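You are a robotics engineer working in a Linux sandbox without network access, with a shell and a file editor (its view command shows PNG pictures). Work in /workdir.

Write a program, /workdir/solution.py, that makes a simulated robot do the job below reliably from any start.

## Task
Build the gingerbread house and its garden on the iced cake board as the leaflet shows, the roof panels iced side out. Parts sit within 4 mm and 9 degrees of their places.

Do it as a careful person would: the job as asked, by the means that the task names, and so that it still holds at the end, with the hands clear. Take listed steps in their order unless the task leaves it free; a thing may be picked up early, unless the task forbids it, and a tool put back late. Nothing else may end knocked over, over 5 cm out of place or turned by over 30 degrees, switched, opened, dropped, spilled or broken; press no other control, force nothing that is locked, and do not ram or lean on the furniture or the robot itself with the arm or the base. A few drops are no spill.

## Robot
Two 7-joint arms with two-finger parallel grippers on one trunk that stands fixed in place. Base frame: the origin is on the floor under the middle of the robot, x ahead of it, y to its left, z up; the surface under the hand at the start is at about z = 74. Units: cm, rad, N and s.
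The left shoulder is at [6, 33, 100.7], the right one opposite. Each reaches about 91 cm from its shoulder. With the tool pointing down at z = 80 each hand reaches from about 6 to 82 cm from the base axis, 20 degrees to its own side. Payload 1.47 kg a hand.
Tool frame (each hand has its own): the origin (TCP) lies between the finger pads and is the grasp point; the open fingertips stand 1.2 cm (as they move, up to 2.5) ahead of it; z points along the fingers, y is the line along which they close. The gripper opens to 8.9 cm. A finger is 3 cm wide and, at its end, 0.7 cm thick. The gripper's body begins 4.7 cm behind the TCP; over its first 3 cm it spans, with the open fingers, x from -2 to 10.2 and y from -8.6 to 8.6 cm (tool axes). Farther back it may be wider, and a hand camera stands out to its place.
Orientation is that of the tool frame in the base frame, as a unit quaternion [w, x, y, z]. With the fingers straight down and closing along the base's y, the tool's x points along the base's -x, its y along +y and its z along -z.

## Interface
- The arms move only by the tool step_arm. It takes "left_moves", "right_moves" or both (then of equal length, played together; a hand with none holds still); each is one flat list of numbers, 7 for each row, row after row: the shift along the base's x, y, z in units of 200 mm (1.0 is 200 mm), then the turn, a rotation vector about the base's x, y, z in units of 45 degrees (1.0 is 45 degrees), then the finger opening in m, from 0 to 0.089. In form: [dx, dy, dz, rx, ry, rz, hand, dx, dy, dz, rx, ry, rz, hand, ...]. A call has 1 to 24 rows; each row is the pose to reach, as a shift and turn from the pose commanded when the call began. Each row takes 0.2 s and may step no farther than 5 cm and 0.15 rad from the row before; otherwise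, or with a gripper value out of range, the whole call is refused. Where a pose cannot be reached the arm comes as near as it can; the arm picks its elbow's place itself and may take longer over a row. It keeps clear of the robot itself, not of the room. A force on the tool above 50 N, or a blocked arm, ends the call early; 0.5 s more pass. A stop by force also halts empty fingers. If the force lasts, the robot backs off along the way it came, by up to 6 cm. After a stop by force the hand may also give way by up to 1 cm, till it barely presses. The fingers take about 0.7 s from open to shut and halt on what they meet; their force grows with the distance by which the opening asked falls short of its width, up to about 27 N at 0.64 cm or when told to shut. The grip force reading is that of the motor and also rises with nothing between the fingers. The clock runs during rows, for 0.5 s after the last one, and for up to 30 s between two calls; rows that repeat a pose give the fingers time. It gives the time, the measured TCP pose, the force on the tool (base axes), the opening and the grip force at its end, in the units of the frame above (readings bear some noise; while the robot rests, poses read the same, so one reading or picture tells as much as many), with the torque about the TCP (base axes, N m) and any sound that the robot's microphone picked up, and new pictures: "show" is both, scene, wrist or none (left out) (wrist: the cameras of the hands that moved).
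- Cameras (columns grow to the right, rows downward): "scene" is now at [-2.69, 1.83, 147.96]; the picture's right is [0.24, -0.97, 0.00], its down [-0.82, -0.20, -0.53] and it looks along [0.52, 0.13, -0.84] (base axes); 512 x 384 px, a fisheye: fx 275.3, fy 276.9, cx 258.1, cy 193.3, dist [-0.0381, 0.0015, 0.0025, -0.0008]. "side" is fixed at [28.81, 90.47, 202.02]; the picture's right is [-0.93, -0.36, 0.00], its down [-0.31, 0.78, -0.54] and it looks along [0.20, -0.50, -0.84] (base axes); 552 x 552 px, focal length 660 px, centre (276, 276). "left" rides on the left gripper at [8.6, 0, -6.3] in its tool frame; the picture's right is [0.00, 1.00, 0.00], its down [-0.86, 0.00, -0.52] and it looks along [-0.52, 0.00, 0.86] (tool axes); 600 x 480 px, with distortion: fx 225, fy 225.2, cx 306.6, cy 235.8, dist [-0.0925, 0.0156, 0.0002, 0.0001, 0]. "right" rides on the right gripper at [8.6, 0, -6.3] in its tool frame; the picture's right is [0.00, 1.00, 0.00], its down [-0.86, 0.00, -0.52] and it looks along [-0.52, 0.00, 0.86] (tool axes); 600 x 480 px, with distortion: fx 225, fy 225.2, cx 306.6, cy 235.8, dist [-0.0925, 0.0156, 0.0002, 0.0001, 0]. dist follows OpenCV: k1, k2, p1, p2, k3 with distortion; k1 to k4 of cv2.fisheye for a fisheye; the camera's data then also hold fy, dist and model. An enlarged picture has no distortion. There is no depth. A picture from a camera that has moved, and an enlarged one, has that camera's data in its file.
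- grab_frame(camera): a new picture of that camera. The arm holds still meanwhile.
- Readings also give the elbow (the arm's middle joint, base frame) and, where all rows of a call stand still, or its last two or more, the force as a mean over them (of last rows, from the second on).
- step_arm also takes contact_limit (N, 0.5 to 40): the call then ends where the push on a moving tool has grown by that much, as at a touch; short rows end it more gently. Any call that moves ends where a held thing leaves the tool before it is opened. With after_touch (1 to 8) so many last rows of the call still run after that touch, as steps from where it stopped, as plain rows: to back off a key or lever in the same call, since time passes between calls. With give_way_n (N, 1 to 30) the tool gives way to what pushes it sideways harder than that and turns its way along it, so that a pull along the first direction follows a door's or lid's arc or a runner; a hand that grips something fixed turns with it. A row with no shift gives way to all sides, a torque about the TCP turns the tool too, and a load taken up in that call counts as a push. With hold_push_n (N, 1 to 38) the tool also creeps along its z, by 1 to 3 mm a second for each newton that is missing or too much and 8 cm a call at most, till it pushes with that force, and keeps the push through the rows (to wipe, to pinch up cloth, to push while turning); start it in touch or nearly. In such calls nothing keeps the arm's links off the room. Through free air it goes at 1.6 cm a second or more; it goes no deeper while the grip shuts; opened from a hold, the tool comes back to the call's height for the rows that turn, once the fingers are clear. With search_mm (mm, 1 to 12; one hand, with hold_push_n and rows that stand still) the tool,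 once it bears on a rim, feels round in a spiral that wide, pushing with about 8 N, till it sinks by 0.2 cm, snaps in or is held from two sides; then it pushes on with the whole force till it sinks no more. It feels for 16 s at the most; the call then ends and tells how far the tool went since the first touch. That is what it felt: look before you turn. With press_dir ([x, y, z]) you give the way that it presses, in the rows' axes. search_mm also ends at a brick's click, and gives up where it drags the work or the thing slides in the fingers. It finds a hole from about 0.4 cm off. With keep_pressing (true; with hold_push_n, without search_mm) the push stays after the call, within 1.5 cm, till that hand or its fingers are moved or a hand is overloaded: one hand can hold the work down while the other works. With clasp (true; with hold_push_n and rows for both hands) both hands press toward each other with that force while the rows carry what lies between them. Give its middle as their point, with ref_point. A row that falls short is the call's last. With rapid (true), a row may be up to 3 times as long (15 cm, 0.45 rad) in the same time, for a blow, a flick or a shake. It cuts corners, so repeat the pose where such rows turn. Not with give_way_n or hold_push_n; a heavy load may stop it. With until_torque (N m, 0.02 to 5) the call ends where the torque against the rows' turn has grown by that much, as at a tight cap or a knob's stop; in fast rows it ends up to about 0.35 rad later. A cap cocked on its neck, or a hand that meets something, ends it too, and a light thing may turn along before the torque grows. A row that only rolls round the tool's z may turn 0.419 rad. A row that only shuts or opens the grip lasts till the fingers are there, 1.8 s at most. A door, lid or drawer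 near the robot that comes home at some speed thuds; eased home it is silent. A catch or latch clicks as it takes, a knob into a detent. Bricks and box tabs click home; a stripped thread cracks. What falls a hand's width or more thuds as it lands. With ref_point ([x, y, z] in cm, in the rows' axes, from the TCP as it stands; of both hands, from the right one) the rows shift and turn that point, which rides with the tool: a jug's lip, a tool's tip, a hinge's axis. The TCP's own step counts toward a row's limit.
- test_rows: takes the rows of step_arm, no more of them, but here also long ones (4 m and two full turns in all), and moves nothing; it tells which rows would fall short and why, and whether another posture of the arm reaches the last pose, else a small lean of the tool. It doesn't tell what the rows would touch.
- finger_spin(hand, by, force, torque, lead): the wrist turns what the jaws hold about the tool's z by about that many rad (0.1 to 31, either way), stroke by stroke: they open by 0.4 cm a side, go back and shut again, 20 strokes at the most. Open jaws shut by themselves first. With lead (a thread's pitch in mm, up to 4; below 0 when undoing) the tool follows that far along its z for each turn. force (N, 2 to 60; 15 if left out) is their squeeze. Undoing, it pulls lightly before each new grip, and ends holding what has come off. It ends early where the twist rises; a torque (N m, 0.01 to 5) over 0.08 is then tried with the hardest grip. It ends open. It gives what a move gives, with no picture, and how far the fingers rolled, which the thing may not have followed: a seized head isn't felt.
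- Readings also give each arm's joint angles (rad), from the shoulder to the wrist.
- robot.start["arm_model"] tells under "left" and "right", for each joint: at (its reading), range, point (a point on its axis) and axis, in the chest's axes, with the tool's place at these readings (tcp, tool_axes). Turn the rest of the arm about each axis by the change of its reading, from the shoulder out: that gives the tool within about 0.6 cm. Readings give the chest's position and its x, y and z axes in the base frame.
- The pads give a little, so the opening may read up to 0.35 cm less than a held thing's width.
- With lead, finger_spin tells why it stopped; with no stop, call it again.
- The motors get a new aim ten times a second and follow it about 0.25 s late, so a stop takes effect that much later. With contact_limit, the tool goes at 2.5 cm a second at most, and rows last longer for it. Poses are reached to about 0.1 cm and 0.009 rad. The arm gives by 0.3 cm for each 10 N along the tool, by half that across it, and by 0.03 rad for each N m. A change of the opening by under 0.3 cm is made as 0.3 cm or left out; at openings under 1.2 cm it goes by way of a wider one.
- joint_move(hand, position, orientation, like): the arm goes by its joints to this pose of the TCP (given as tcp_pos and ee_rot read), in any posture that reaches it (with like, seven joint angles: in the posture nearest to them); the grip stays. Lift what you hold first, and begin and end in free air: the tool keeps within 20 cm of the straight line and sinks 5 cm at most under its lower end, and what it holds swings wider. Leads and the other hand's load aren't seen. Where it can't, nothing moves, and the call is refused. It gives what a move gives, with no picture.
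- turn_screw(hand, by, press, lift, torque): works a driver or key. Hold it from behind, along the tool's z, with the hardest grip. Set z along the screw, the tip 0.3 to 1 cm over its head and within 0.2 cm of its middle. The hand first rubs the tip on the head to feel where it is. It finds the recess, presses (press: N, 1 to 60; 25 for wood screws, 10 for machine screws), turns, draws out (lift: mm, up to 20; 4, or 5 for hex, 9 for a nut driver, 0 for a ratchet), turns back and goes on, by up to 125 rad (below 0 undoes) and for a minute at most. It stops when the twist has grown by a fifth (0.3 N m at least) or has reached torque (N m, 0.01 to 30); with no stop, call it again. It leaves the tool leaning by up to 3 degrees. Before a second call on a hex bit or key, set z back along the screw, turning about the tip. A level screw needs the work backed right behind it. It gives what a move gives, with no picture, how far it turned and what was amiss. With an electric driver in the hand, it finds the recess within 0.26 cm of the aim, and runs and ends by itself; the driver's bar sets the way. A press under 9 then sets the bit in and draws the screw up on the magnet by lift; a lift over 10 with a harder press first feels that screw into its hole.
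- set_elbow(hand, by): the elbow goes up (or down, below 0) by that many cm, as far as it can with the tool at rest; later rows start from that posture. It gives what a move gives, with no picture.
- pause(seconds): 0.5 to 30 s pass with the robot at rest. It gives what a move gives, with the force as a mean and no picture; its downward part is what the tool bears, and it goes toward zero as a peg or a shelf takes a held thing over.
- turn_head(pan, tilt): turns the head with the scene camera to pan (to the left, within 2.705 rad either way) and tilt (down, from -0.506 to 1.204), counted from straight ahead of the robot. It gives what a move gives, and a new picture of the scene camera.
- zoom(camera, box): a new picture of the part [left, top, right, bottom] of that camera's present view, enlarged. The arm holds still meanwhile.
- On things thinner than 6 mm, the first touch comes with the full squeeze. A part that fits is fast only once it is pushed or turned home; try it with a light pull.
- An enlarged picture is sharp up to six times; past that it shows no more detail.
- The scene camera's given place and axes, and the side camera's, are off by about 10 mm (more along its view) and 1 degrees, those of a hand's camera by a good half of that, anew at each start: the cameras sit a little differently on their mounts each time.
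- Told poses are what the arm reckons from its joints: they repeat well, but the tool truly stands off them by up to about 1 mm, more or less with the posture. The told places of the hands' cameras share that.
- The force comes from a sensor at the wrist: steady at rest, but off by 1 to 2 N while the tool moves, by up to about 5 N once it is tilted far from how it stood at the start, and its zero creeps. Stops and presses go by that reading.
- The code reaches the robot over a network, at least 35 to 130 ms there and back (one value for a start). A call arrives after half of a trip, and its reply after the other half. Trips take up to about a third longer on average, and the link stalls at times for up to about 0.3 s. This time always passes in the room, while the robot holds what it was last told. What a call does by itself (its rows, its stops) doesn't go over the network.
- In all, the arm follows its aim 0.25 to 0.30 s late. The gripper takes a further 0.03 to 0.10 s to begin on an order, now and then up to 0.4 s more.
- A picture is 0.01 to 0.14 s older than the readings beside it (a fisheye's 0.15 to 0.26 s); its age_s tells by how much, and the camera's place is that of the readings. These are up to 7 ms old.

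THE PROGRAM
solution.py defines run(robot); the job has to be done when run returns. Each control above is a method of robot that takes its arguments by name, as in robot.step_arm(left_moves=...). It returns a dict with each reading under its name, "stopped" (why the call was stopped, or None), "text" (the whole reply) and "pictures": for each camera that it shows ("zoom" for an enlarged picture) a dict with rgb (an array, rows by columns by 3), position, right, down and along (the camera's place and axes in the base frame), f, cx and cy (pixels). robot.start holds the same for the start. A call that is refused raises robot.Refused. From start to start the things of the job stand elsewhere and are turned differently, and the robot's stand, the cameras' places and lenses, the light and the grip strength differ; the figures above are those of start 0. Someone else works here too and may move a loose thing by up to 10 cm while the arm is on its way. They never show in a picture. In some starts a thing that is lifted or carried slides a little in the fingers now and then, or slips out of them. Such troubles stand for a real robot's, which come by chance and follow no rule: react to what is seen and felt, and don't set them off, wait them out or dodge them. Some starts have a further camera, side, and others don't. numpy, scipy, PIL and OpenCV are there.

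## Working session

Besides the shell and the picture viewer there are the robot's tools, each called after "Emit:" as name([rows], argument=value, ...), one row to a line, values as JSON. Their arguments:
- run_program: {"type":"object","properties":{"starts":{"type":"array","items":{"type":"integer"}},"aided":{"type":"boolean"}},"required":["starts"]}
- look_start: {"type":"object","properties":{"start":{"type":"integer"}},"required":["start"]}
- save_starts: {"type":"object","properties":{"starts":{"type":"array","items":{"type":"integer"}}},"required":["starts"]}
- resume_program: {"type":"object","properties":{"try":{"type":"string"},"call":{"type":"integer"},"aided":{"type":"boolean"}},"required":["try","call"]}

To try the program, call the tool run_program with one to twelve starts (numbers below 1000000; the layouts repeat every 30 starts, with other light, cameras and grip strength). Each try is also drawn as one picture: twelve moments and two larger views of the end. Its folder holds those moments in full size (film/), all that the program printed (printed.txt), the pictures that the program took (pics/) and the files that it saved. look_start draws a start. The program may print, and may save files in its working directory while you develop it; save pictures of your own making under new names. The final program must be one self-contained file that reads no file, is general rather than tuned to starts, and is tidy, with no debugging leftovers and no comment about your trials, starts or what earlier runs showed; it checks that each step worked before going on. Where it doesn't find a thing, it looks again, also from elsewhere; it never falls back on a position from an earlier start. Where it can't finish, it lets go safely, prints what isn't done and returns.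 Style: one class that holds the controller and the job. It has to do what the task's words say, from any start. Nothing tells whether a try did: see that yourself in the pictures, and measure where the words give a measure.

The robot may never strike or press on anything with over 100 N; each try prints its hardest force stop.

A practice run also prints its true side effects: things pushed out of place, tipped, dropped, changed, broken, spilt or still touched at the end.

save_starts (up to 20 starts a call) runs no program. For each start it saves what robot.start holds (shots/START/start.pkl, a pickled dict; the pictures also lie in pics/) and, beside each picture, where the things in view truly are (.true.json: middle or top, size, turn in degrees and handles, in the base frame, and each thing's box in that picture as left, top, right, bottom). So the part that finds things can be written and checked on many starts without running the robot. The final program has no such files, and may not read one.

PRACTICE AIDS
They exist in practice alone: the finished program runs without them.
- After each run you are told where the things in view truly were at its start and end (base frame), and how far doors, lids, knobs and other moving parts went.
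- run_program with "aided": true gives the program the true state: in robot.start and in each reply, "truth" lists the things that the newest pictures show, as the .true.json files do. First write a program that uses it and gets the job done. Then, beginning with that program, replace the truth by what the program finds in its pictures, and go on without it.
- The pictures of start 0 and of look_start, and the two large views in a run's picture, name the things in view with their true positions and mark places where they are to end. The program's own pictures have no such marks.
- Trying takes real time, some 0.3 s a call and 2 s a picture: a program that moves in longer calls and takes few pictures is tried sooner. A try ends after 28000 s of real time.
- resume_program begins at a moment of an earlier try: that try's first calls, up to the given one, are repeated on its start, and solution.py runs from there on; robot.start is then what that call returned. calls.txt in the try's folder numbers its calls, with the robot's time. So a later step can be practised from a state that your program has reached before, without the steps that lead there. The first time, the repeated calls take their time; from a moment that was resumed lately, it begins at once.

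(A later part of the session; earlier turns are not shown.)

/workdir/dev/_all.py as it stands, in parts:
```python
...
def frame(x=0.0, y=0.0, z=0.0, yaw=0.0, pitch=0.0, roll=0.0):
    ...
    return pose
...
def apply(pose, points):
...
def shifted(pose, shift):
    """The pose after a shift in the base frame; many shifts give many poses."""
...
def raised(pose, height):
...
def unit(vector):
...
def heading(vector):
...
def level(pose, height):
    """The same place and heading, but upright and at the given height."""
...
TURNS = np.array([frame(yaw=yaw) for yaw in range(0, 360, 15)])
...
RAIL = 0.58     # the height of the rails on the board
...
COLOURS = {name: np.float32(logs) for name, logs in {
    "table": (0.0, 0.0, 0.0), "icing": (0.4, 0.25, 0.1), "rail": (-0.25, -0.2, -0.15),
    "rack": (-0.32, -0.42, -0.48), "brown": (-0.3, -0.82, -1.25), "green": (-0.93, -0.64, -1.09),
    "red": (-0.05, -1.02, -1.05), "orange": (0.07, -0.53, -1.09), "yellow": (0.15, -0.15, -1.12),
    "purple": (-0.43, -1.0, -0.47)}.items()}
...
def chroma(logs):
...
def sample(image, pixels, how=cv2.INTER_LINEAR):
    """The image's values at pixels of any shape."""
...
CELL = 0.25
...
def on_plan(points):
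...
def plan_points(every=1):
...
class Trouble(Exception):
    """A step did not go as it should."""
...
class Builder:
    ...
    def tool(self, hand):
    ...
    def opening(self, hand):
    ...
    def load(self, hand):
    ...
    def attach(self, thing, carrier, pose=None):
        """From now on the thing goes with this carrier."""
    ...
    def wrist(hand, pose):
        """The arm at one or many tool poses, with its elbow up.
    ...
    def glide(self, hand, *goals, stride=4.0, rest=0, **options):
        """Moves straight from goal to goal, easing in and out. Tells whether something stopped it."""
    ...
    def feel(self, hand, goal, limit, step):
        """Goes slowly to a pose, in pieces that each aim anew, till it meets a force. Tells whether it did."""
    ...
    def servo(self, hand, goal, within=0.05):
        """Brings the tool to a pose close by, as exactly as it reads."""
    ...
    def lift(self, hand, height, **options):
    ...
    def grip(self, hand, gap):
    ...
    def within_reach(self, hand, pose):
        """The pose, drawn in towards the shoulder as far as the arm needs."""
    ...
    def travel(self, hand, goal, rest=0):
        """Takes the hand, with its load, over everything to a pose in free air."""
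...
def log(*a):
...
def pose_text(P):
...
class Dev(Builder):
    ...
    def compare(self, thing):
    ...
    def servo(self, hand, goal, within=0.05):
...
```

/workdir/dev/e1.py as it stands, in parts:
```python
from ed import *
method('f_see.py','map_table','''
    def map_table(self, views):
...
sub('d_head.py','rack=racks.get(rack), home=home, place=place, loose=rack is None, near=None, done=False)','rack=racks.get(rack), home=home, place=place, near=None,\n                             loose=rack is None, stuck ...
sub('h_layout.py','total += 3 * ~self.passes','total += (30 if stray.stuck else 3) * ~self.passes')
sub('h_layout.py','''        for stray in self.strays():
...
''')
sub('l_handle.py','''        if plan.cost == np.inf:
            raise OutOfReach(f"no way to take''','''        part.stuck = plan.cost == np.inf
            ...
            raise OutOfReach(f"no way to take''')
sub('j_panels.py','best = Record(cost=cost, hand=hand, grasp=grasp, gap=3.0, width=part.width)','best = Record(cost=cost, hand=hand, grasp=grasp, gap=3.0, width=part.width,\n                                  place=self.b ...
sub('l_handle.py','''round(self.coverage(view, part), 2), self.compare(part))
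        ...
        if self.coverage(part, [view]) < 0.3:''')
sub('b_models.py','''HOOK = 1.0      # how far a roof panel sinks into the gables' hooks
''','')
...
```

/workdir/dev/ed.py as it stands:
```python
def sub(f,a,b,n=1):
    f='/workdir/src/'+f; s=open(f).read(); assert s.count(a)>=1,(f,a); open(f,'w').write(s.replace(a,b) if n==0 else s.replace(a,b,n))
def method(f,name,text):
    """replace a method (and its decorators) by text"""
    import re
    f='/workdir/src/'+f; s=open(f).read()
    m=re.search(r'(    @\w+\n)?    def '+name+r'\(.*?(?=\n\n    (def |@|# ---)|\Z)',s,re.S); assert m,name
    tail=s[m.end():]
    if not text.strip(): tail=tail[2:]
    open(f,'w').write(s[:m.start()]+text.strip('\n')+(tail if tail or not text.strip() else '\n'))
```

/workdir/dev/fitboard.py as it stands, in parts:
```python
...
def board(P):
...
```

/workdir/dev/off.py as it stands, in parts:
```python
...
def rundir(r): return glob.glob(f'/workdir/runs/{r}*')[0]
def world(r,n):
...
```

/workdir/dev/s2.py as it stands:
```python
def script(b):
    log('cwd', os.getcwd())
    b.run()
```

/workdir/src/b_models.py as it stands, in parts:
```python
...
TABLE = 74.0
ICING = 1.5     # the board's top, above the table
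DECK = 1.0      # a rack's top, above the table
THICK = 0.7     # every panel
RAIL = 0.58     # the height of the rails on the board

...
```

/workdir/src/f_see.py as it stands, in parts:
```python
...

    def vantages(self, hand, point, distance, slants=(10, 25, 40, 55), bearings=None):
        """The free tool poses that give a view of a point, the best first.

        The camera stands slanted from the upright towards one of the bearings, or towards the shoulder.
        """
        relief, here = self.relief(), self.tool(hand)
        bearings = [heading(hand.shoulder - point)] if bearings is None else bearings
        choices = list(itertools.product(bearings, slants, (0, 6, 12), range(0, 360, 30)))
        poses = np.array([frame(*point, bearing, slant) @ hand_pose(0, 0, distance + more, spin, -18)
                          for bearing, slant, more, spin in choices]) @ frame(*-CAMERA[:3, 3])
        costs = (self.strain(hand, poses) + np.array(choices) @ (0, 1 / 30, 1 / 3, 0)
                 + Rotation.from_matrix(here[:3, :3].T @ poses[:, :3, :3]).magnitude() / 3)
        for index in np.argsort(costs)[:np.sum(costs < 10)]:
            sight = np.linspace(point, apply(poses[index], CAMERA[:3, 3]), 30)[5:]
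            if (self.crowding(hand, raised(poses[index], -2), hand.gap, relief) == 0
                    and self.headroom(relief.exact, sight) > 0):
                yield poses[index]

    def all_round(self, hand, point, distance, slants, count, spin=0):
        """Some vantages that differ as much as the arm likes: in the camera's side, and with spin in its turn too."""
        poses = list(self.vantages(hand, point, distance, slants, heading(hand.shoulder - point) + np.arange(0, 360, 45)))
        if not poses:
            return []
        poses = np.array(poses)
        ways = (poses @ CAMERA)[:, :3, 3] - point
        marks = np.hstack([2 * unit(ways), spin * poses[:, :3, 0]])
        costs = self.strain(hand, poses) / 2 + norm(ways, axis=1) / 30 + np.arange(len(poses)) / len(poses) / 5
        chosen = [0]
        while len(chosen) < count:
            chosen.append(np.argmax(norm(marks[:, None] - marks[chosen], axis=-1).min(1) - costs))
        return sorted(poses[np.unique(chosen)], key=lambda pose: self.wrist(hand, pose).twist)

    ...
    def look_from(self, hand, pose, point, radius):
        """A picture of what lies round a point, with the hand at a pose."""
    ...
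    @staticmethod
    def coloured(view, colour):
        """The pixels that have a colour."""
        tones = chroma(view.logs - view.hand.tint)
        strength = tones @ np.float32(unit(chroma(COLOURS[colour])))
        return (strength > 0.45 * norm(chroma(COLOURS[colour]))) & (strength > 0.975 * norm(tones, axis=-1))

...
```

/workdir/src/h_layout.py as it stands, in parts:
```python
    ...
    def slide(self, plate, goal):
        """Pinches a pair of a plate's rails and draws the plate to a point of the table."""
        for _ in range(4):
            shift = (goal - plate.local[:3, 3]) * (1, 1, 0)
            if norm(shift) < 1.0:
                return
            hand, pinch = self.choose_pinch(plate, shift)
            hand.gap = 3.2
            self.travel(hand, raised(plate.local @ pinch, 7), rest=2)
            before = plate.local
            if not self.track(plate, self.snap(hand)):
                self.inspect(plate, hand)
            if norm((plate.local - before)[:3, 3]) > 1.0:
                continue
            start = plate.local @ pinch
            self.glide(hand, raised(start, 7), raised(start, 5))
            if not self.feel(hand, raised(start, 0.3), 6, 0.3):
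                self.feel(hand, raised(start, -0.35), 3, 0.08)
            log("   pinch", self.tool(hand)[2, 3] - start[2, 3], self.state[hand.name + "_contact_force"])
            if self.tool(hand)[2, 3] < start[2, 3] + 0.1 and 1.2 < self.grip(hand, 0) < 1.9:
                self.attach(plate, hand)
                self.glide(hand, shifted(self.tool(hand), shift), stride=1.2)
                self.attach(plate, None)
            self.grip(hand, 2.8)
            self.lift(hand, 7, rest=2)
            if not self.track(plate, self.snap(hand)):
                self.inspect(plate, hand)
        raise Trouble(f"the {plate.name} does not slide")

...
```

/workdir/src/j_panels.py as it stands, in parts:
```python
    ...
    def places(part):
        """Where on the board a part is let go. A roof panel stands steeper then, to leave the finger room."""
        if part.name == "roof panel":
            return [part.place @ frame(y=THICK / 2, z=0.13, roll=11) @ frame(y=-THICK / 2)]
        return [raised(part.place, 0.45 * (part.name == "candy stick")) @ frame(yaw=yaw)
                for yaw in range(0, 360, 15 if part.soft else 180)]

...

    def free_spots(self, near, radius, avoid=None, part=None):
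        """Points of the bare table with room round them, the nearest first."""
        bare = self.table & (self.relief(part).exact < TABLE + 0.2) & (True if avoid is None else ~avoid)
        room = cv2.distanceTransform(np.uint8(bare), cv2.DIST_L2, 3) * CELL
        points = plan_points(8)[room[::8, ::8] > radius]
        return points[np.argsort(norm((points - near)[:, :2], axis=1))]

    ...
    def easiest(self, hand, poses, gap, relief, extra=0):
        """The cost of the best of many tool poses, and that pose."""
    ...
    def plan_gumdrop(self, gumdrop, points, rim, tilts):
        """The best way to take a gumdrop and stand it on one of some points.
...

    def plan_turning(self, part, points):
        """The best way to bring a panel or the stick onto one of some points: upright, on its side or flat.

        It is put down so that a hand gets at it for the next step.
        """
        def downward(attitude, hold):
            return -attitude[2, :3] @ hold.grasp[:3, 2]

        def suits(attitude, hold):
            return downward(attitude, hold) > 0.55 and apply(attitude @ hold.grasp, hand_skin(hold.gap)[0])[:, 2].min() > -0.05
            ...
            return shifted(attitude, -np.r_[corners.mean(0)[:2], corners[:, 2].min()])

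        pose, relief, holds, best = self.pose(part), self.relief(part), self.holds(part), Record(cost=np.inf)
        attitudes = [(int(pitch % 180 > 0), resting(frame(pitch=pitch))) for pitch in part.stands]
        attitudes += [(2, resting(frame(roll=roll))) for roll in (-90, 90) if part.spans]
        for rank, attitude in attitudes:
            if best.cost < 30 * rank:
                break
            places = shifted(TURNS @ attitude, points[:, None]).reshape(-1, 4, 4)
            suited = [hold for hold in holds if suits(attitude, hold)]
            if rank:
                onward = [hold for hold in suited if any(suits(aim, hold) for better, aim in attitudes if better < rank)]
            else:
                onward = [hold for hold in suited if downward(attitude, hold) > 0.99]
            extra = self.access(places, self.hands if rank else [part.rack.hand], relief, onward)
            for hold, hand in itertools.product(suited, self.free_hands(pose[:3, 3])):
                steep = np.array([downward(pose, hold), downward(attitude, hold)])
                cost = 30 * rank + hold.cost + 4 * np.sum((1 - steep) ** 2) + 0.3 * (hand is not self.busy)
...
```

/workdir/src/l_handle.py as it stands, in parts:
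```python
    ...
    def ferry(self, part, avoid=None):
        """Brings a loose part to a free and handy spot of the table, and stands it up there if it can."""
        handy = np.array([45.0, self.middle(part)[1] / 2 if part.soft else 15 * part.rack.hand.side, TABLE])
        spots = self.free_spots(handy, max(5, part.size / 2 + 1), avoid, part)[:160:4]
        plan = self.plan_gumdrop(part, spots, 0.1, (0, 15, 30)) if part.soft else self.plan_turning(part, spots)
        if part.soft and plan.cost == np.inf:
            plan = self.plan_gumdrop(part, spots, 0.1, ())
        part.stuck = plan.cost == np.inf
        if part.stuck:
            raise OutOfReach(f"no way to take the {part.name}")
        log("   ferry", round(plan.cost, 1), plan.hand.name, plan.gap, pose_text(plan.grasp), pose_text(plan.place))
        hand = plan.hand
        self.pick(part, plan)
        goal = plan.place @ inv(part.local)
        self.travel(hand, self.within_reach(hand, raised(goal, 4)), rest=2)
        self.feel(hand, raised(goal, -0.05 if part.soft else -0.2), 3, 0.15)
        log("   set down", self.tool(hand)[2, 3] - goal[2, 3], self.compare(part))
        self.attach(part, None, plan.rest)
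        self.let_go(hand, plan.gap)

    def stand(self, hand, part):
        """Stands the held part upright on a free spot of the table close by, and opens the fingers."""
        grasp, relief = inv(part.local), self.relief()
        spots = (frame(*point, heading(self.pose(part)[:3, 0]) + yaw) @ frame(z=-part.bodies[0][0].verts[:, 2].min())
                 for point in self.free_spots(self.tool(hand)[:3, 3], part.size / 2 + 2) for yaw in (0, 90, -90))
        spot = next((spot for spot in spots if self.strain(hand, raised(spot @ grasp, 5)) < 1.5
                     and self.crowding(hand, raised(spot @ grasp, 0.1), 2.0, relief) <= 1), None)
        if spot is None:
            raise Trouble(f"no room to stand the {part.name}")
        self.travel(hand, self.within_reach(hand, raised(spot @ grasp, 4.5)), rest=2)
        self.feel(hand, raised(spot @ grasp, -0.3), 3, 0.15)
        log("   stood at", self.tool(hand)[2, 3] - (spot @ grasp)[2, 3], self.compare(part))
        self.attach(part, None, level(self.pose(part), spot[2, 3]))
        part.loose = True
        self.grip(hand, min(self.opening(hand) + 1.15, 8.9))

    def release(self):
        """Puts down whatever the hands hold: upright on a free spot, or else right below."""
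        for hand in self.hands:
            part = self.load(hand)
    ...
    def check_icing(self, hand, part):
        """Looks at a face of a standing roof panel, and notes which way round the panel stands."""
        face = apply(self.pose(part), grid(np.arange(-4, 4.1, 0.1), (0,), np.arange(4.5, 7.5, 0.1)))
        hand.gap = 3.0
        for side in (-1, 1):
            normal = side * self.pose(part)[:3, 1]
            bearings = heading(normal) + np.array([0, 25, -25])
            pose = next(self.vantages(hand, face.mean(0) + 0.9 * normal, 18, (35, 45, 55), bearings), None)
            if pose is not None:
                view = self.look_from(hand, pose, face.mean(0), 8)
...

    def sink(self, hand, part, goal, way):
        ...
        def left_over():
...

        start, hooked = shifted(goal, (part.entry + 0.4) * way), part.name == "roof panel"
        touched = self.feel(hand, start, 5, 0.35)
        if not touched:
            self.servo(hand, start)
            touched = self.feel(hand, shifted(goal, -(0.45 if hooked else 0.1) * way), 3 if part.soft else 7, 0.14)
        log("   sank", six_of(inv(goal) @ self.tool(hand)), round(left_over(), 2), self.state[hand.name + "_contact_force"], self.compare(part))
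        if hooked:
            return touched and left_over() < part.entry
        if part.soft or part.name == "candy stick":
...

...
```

View /workdir/pics/m.png

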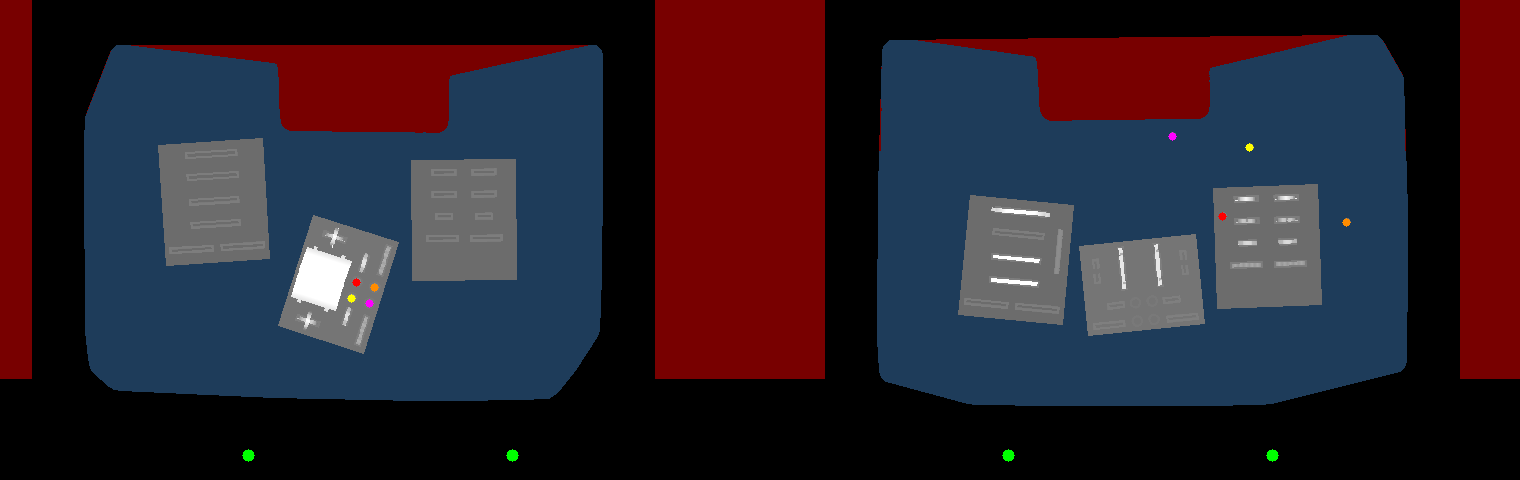

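```bash
cd /workdir; rm -rf dev/src_bak3; cp -r src dev/src_bak3; cd dev; cat > e30.py <<'E'
from ed import *
sub('b_models.py','ICING = 1.5 ','ICING = 1.4 ')
sub('b_models.py','RAIL = 0.58 ','RAIL = 0.6  ')
# look_at: any side
method('f_see.py','look_at','''
    def look_at(self, hand, point, radius, distance):
        """A picture of what lies round a point: from the shoulder's side, or else from any."""
        poses = (pose for sides in ([0], range(45, 360, 45))
                 for pose in self.vantages(hand, point, distance, (10, 25, 40, 55), sides))
        return self.look_from(hand, next(poses, None), point, radius)
''')
sub('f_see.py','''    def vantages(self, hand, point, distance, slants=(10, 25, 40, 55), bearings=None):
        """The free tool poses that give a view of a point, the best first.

        The camera stands slanted from the upright towards one of the bearings, or towards the shoulder.
        """
        relief, here = self.relief(), self.tool(hand)
        bearings = [heading(hand.shoulder - point)] if bearings is None else bearings
''','''    def vantages(self, hand, point, distance, slants, sides):
        """The free tool poses that give a view of a point, the best first.

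        The camera stands slanted from the upright towards one of the sides, which count from the shoulder's.
        """
        relief, here = self.relief(), self.tool(hand)
        bearings = heading(hand.shoulder - point) + np.array(sides)
''')
sub('f_see.py',"slants, heading(hand.shoulder - point) + np.arange(0, 360, 45)))","slants, range(0, 360, 45)))")
sub('l_handle.py','''            bearings = heading(normal) + np.array([0, 25, -25])
            pose = next(self.vantages(hand, face.mean(0) + 0.9 * normal, 18, (35, 45, 55), bearings), None)
''','''            sides = heading(normal) - heading(hand.shoulder - face.mean(0)) + np.array([0, 25, -25])
            pose = next(self.vantages(hand, face.mean(0) + 0.9 * normal, 18, (35, 45, 55), sides), None)
''')
# free table
method('j_panels.py','free_spots','''
    def free_table(self, part, near, avoid=None):
        """How much room there is at each point of the plan, and some roomy points near a given one."""
        bare = self.table & (self.relief(part).exact < TABLE + 0.2) & (True if avoid is None else ~avoid)
        room = cv2.distanceTransform(np.uint8(bare), cv2.DIST_L2, 3) * CELL
        points, space = plan_points(8).reshape(-1, 3), room[::8, ::8].ravel()
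        costs = norm((points - near)[:, :2], axis=1) + 3 * np.maximum(part.size / 2 + 2 - space, 0)
        order = np.argsort(costs)
        return Record(room=room, points=points[order[space[order] > 4.5][:360:7]])

    @staticmethod
    def laid_out(part, attitude, free):
        """A panel or the stick in an attitude on each of the free points, in all turns that leave room round it."""
        places = shifted(TURNS @ attitude, free.points[:, None]).reshape(-1, 4, 4)
        points = part.cloud @ places[:, :3, :3].mT + places[:, None, :3, 3]
        return places[sample(free.room, on_plan(points), cv2.INTER_NEAREST).min(1) > 2.5]
''')
sub('j_panels.py','''    def plan_turning(self, part, points):
        """The best way to bring a panel or the stick onto one of some points: upright, on its side or flat.''',
'''    def plan_turning(self, part, free):
        """The best way to bring a panel or the stick onto the free table: upright, on its side or flat.''')
sub('j_panels.py',"            places = shifted(TURNS @ attitude, points[:, None]).reshape(-1, 4, 4)\n            suited","            places = self.laid_out(part, attitude, free)\n            suited")
sub('l_handle.py','''        spots = self.free_spots(handy, max(5, part.size / 2 + 1), avoid, part)[:160:4]
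        plan = self.plan_gumdrop(part, spots, 0.1, (0, 15, 30)) if part.soft else self.plan_turning(part, spots)
        if part.soft and plan.cost == np.inf:
            plan = self.plan_gumdrop(part, spots, 0.1, ())
''','''        free = self.free_table(part, handy, avoid)
        plan = self.plan_gumdrop(part, free.points, 0.1, (0, 15, 30)) if part.soft else self.plan_turning(part, free)
        if part.soft and plan.cost == np.inf:
            plan = self.plan_gumdrop(part, free.points, 0.1, ())
''')
method('l_handle.py','stand','''
    def stand(self, hand, part):
        """Stands the held part upright on a free spot of the table close by, and opens the fingers."""
        here, foot = self.tool(hand), -part.bodies[0][0].verts[:, 2].min()
        free = self.free_table(part, here[:3, 3])
        places = shifted(TURNS, free.points[:, None]) if part.soft else self.laid_out(part, frame(z=foot), free)
        poses = places.reshape(-1, 4, 4) @ inv(part.local)
        detour = (norm((poses - here)[:, :2, 3], axis=1) / 15
                  + abs(self.wrist(hand, poses).twist - self.wrist(hand, here).twist) / 120)
        cost, goal = self.easiest(hand, poses, 2.0, self.relief(), detour)
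        if cost == np.inf:
            raise Trouble(f"no room to stand the {part.name}")
        self.travel(hand, self.within_reach(hand, raised(goal, 4.5)), rest=2)
        self.feel(hand, raised(goal, -0.3), 3, 0.15)
        log("   stood at", self.tool(hand)[2, 3] - goal[2, 3], round(cost, 1), self.compare(part))
        self.attach(part, None, level(self.pose(part), TABLE + foot))
        part.loose = True
        self.grip(hand, min(self.opening(hand) + 1.15, 8.9))
''')
# sink
sub('l_handle.py','''        touched = self.feel(hand, start, 5, 0.35)
        if not touched:
            self.servo(hand, start)
            touched = self.feel(hand, shifted(goal, -(0.45 if hooked else 0.1) * way), 3 if part.soft else 7, 0.14)
''','''        if not self.feel(hand, start, 5, 0.35):
            self.servo(hand, start)
            self.feel(hand, shifted(goal, -0.1 * way), 3 if part.soft or hooked else 7, 0.14)
''')
sub('l_handle.py',"return touched and left_over() < part.entry","return left_over() < part.entry")
# slide
sub('h_layout.py','''                self.glide(hand, shifted(self.tool(hand), shift), stride=1.2)
''','''                self.lift(hand, 0.2)
                self.feel(hand, shifted(self.tool(hand), shift), 20, 0.5)
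                log("   slid", self.state[hand.name + "_contact_force"], self.tool(hand)[2, 3] - start[2, 3])
                self.lift(hand, -0.2)
''')
E
python e30.py; grep -n "ICING\|RAIL\|1\.5" ../src/*.py | grep -v "^../src/z" | cut -c8-170 | head -60
```

```text
b_models.py:5:ICING = 1.4     # the board's top, above the table
b_models.py:8:RAIL = 0.6      # the height of the rails on the board
b_models.py:31:            + [rail(1.5, frame(s * (length + 0.38) / 2)) for s in (-1, 1)])
b_models.py:58:    bands = [lathe([(0.55, x - 0.4), (0.55, x + 0.4)], along) for x in np.arange(-3, 4) * 1.57]
b_models.py:72:    "wall": panel("brown", 5.7, RAIL, (3.2, 0, 6.4, 7.8),
b_models.py:80:    "tree foot": panel("green", 4.6, RAIL, (2.6, 90, 4.0, 6.2),
b_models.py:83:                      [(0.42, 2.5), (0.42, 0.2), (0.62, 0), (2.6, 0), (1.6, 2.6), (2, 2.6), (1.15, 5), (1.5, 5),
b_models.py:85:    "fence": panel("brown", 3.9, RAIL, (2.05, 90, 7.0, 8.2),
b_models.py:87:    "man": panel("brown", 5.6, RAIL, (3.4, 90, 4.6, 6.0),
b_models.py:88:                 [(0, 1.55), (0.35, 0), (1.7, 0), (1.0, 2.95), (2.08, 2.9), (2.3, 3.4), (2.08, 3.95), (1.0, 4.27),
b_models.py:96:    return frame(x, y, ICING, yaw)
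b_models.py:110:    *[("wall", "house rack", on_rack(6.4 * s, -11.5), on_board(4.5 * s, 4.5, 90)) for s in (-1, 1)],
b_models.py:113:    ("candy stick", "house rack", frame(10.4, 3, DECK + 1.3, 90), frame(0, 4.5, ICING + 12.46, 90)),
b_models.py:131:            rails += slot(place, KINDS[kind].foot + 0.11, RAIL, broken.get(kind))
b_models.py:134:    return [(mesh(block((-14.5, 14.5), (-11.2, 11.2), (0, ICING))), "icing"), (mesh(*rails), "rail")]
b_models.py:151:    knuckle = 5.3 + 0.8 * a, np.interp(a, (0, 1.5, 2.5, 4.45), (-3.8, -4.6, -5.2, -7.0))
e_move.py:49:        return (2 * np.clip(1.5 - self.headroom(relief.wide, body), 0, 1.5)
e_move.py:95:            count = int(np.ceil(1.5 * max(distance / stride, turn / 7.2))) + (distance > 0.5)
e_move.py:161:            return self.headroom(relief.wide, np.vstack([apply(pose, points), self.arm_points(hand, pose), *sagged])) > 1.5
f_see.py:19:            rays = np.clip(seen[:, :2] / np.maximum(seen[:, 2:], 1.0), -1.5, 1.5)
f_see.py:115:            within, beyond, farther = (sample(owner, pixels + d * outward, cv2.INTER_NEAREST) for d in (-1.5, 2, 3.5))
f_see.py:117:            depth = 1 / np.maximum(sample(near, pixels - 1.5 * outward, cv2.INTER_NEAREST), 1e-6)
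f_see.py:119:                     & (depth > points[:, 2] - 1.5) & (norm(contrast, axis=1) > 0.1))
f_see.py:198:        flat = grid(*(np.arange(-h - 1.25, h + 1.5, 0.5) for h in half[:2]))
f_see.py:236:                    total += layer(colour, 1.5 * round(z / 1.5))[row:row + rows:2, column:column + columns:2]
g_ready.py:6:        point, sightings, worst = apply(self.board.local, (0, 0, ICING)), [], np.inf
g_ready.py:54:        elif np.abs(apply(inv(before) @ plate.local, plate.bodies[0][0].verts) - plate.bodies[0][0].verts).max() < 1.5:
h_layout.py:21:    def passes(self, a, b, start, end, margin=1.5):
h_layout.py:38:        room = cv2.erode(np.uint8(self.table & ~self.barred), disc(1.5 / CELL))
h_layout.py:47:        shifts = grid(np.arange(-36, 10, 1.5), np.arange(-30, 30.1, 1.5), (0,))
h_layout.py:138:            spot, spare = part.place if plate is self.board else part.home, part.foot / 2 - 1.5
j_panels.py:25:            grasp = corner @ frame(x=-1.5 * np.sign(lean), z=-fingertip(width))
j_panels.py:26:            holds.append(Record(cost=1.5, grasp=grasp, gap=gap, width=width))
j_panels.py:118:            depth = np.min((rooms - 1.5 * np.abs(np.sin(leans)) + offset * np.sin(leans)) / np.cos(leans))
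l_handle.py:31:        self.glide(hand, backed(self.tool(hand), 5), stride=1.5)
l_handle.py:43:            view = self.snap(hand, np.vstack([self.extent(part) + 1.5 * way for way in grid((-1, 1), (-1, 1), (0,))]))
l_handle.py:156:        if part.entry == RAIL and RAIL / 2 - 0.05 < left_over() < RAIL + 0.2:
l_handle.py:159:        return left_over() < (0.28 if part.entry == RAIL else 1.0)
l_handle.py:196:            self.glide(hand, shifted(self.tool(hand), 1.5 * way), hover(), stride=1.0)
m_job.py:19:        point = apply(self.board.local, (0, 0, ICING + 3))
m_job.py:23:        views = self.circle(hand, apply(self.board.local, (0, 0, ICING + 3)), 17, 24, (20, 35, 50), 3)
```

```bash
cd /workdir/dev; cat > e31.py <<'E'
from ed import *
method('f_see.py','coloured','''
    @staticmethod
    def coloured(view, colour):
        """The pixels that have a colour. Warm light turns the hue of green and purple more than that of the rest."""
        tones, wanted = chroma(view.logs - view.hand.tint), chroma(COLOURS[colour])
        strength = tones @ np.float32(unit(wanted))
        purity = 0.9 if colour in ("green", "purple") else 0.975
        return (strength > 0.45 * norm(wanted)) & (strength > purity * norm(tones, axis=-1))
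''')
sub('j_panels.py','0.45 * (part.name == "candy stick")','0.55 * (part.name == "candy stick")')
sub('l_handle.py',"self.feel(hand, shifted(goal, -0.1 * way), 3 if part.soft or hooked else 7, 0.14)","self.feel(hand, shifted(goal, -(0.04 if part.soft else 0.1) * way), 3 if part.soft or hooked else 7, 0.14)")
sub('l_handle.py',"RAIL / 2 - 0.05 < left_over() < RAIL + 0.2","0.35 < left_over() < RAIL + 0.25")
sub('l_handle.py',"(0.28 if part.entry == RAIL else 1.0)","(0.35 if part.entry == RAIL else 1.0)")
E
python e31.py; cat > t31.py <<'E'
from t20 import *
import time
c=sorted(glob.glob(rundir('026_start34')+'/c*.pkl'))[-3]; b=world('026_start34',int(c[-8:-4]))
h=b.left; part=b.load(h); print(part.name)
t=time.time()
here, foot = b.tool(h), 0
free = b.free_table(part, here[:3, 3]); places=b.laid_out(part, frame(z=foot), free); poses=places@inv(part.local)
detour = (norm((poses - here)[:, :2, 3], axis=1) / 15 + abs(b.wrist(h, poses).twist - b.wrist(h, here).twist) / 120)
cost, goal = b.easiest(h, poses, 2.0, b.relief(), detour); print(len(free.points),len(places),cost,pose_text(goal@part.local),time.time()-t)
b=world('026_start35',616)
p=apply(b.board.local,(0,0,2)); print(pose_text(next(b.vantages(b.left,p,24,(10,25,40,55),range(45,360,45)))))
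E
python t31.py; cd ..; python dev/build.py dev/s2.py
```

```text
gable
52 1032 2.0793883234637542 [32. -9. 74.] ypr [-105.    0.    0.] 0.20261454582214355
[46.4   0.06 88.6 ] ypr [  37.35  -28.75 -155.32]
```

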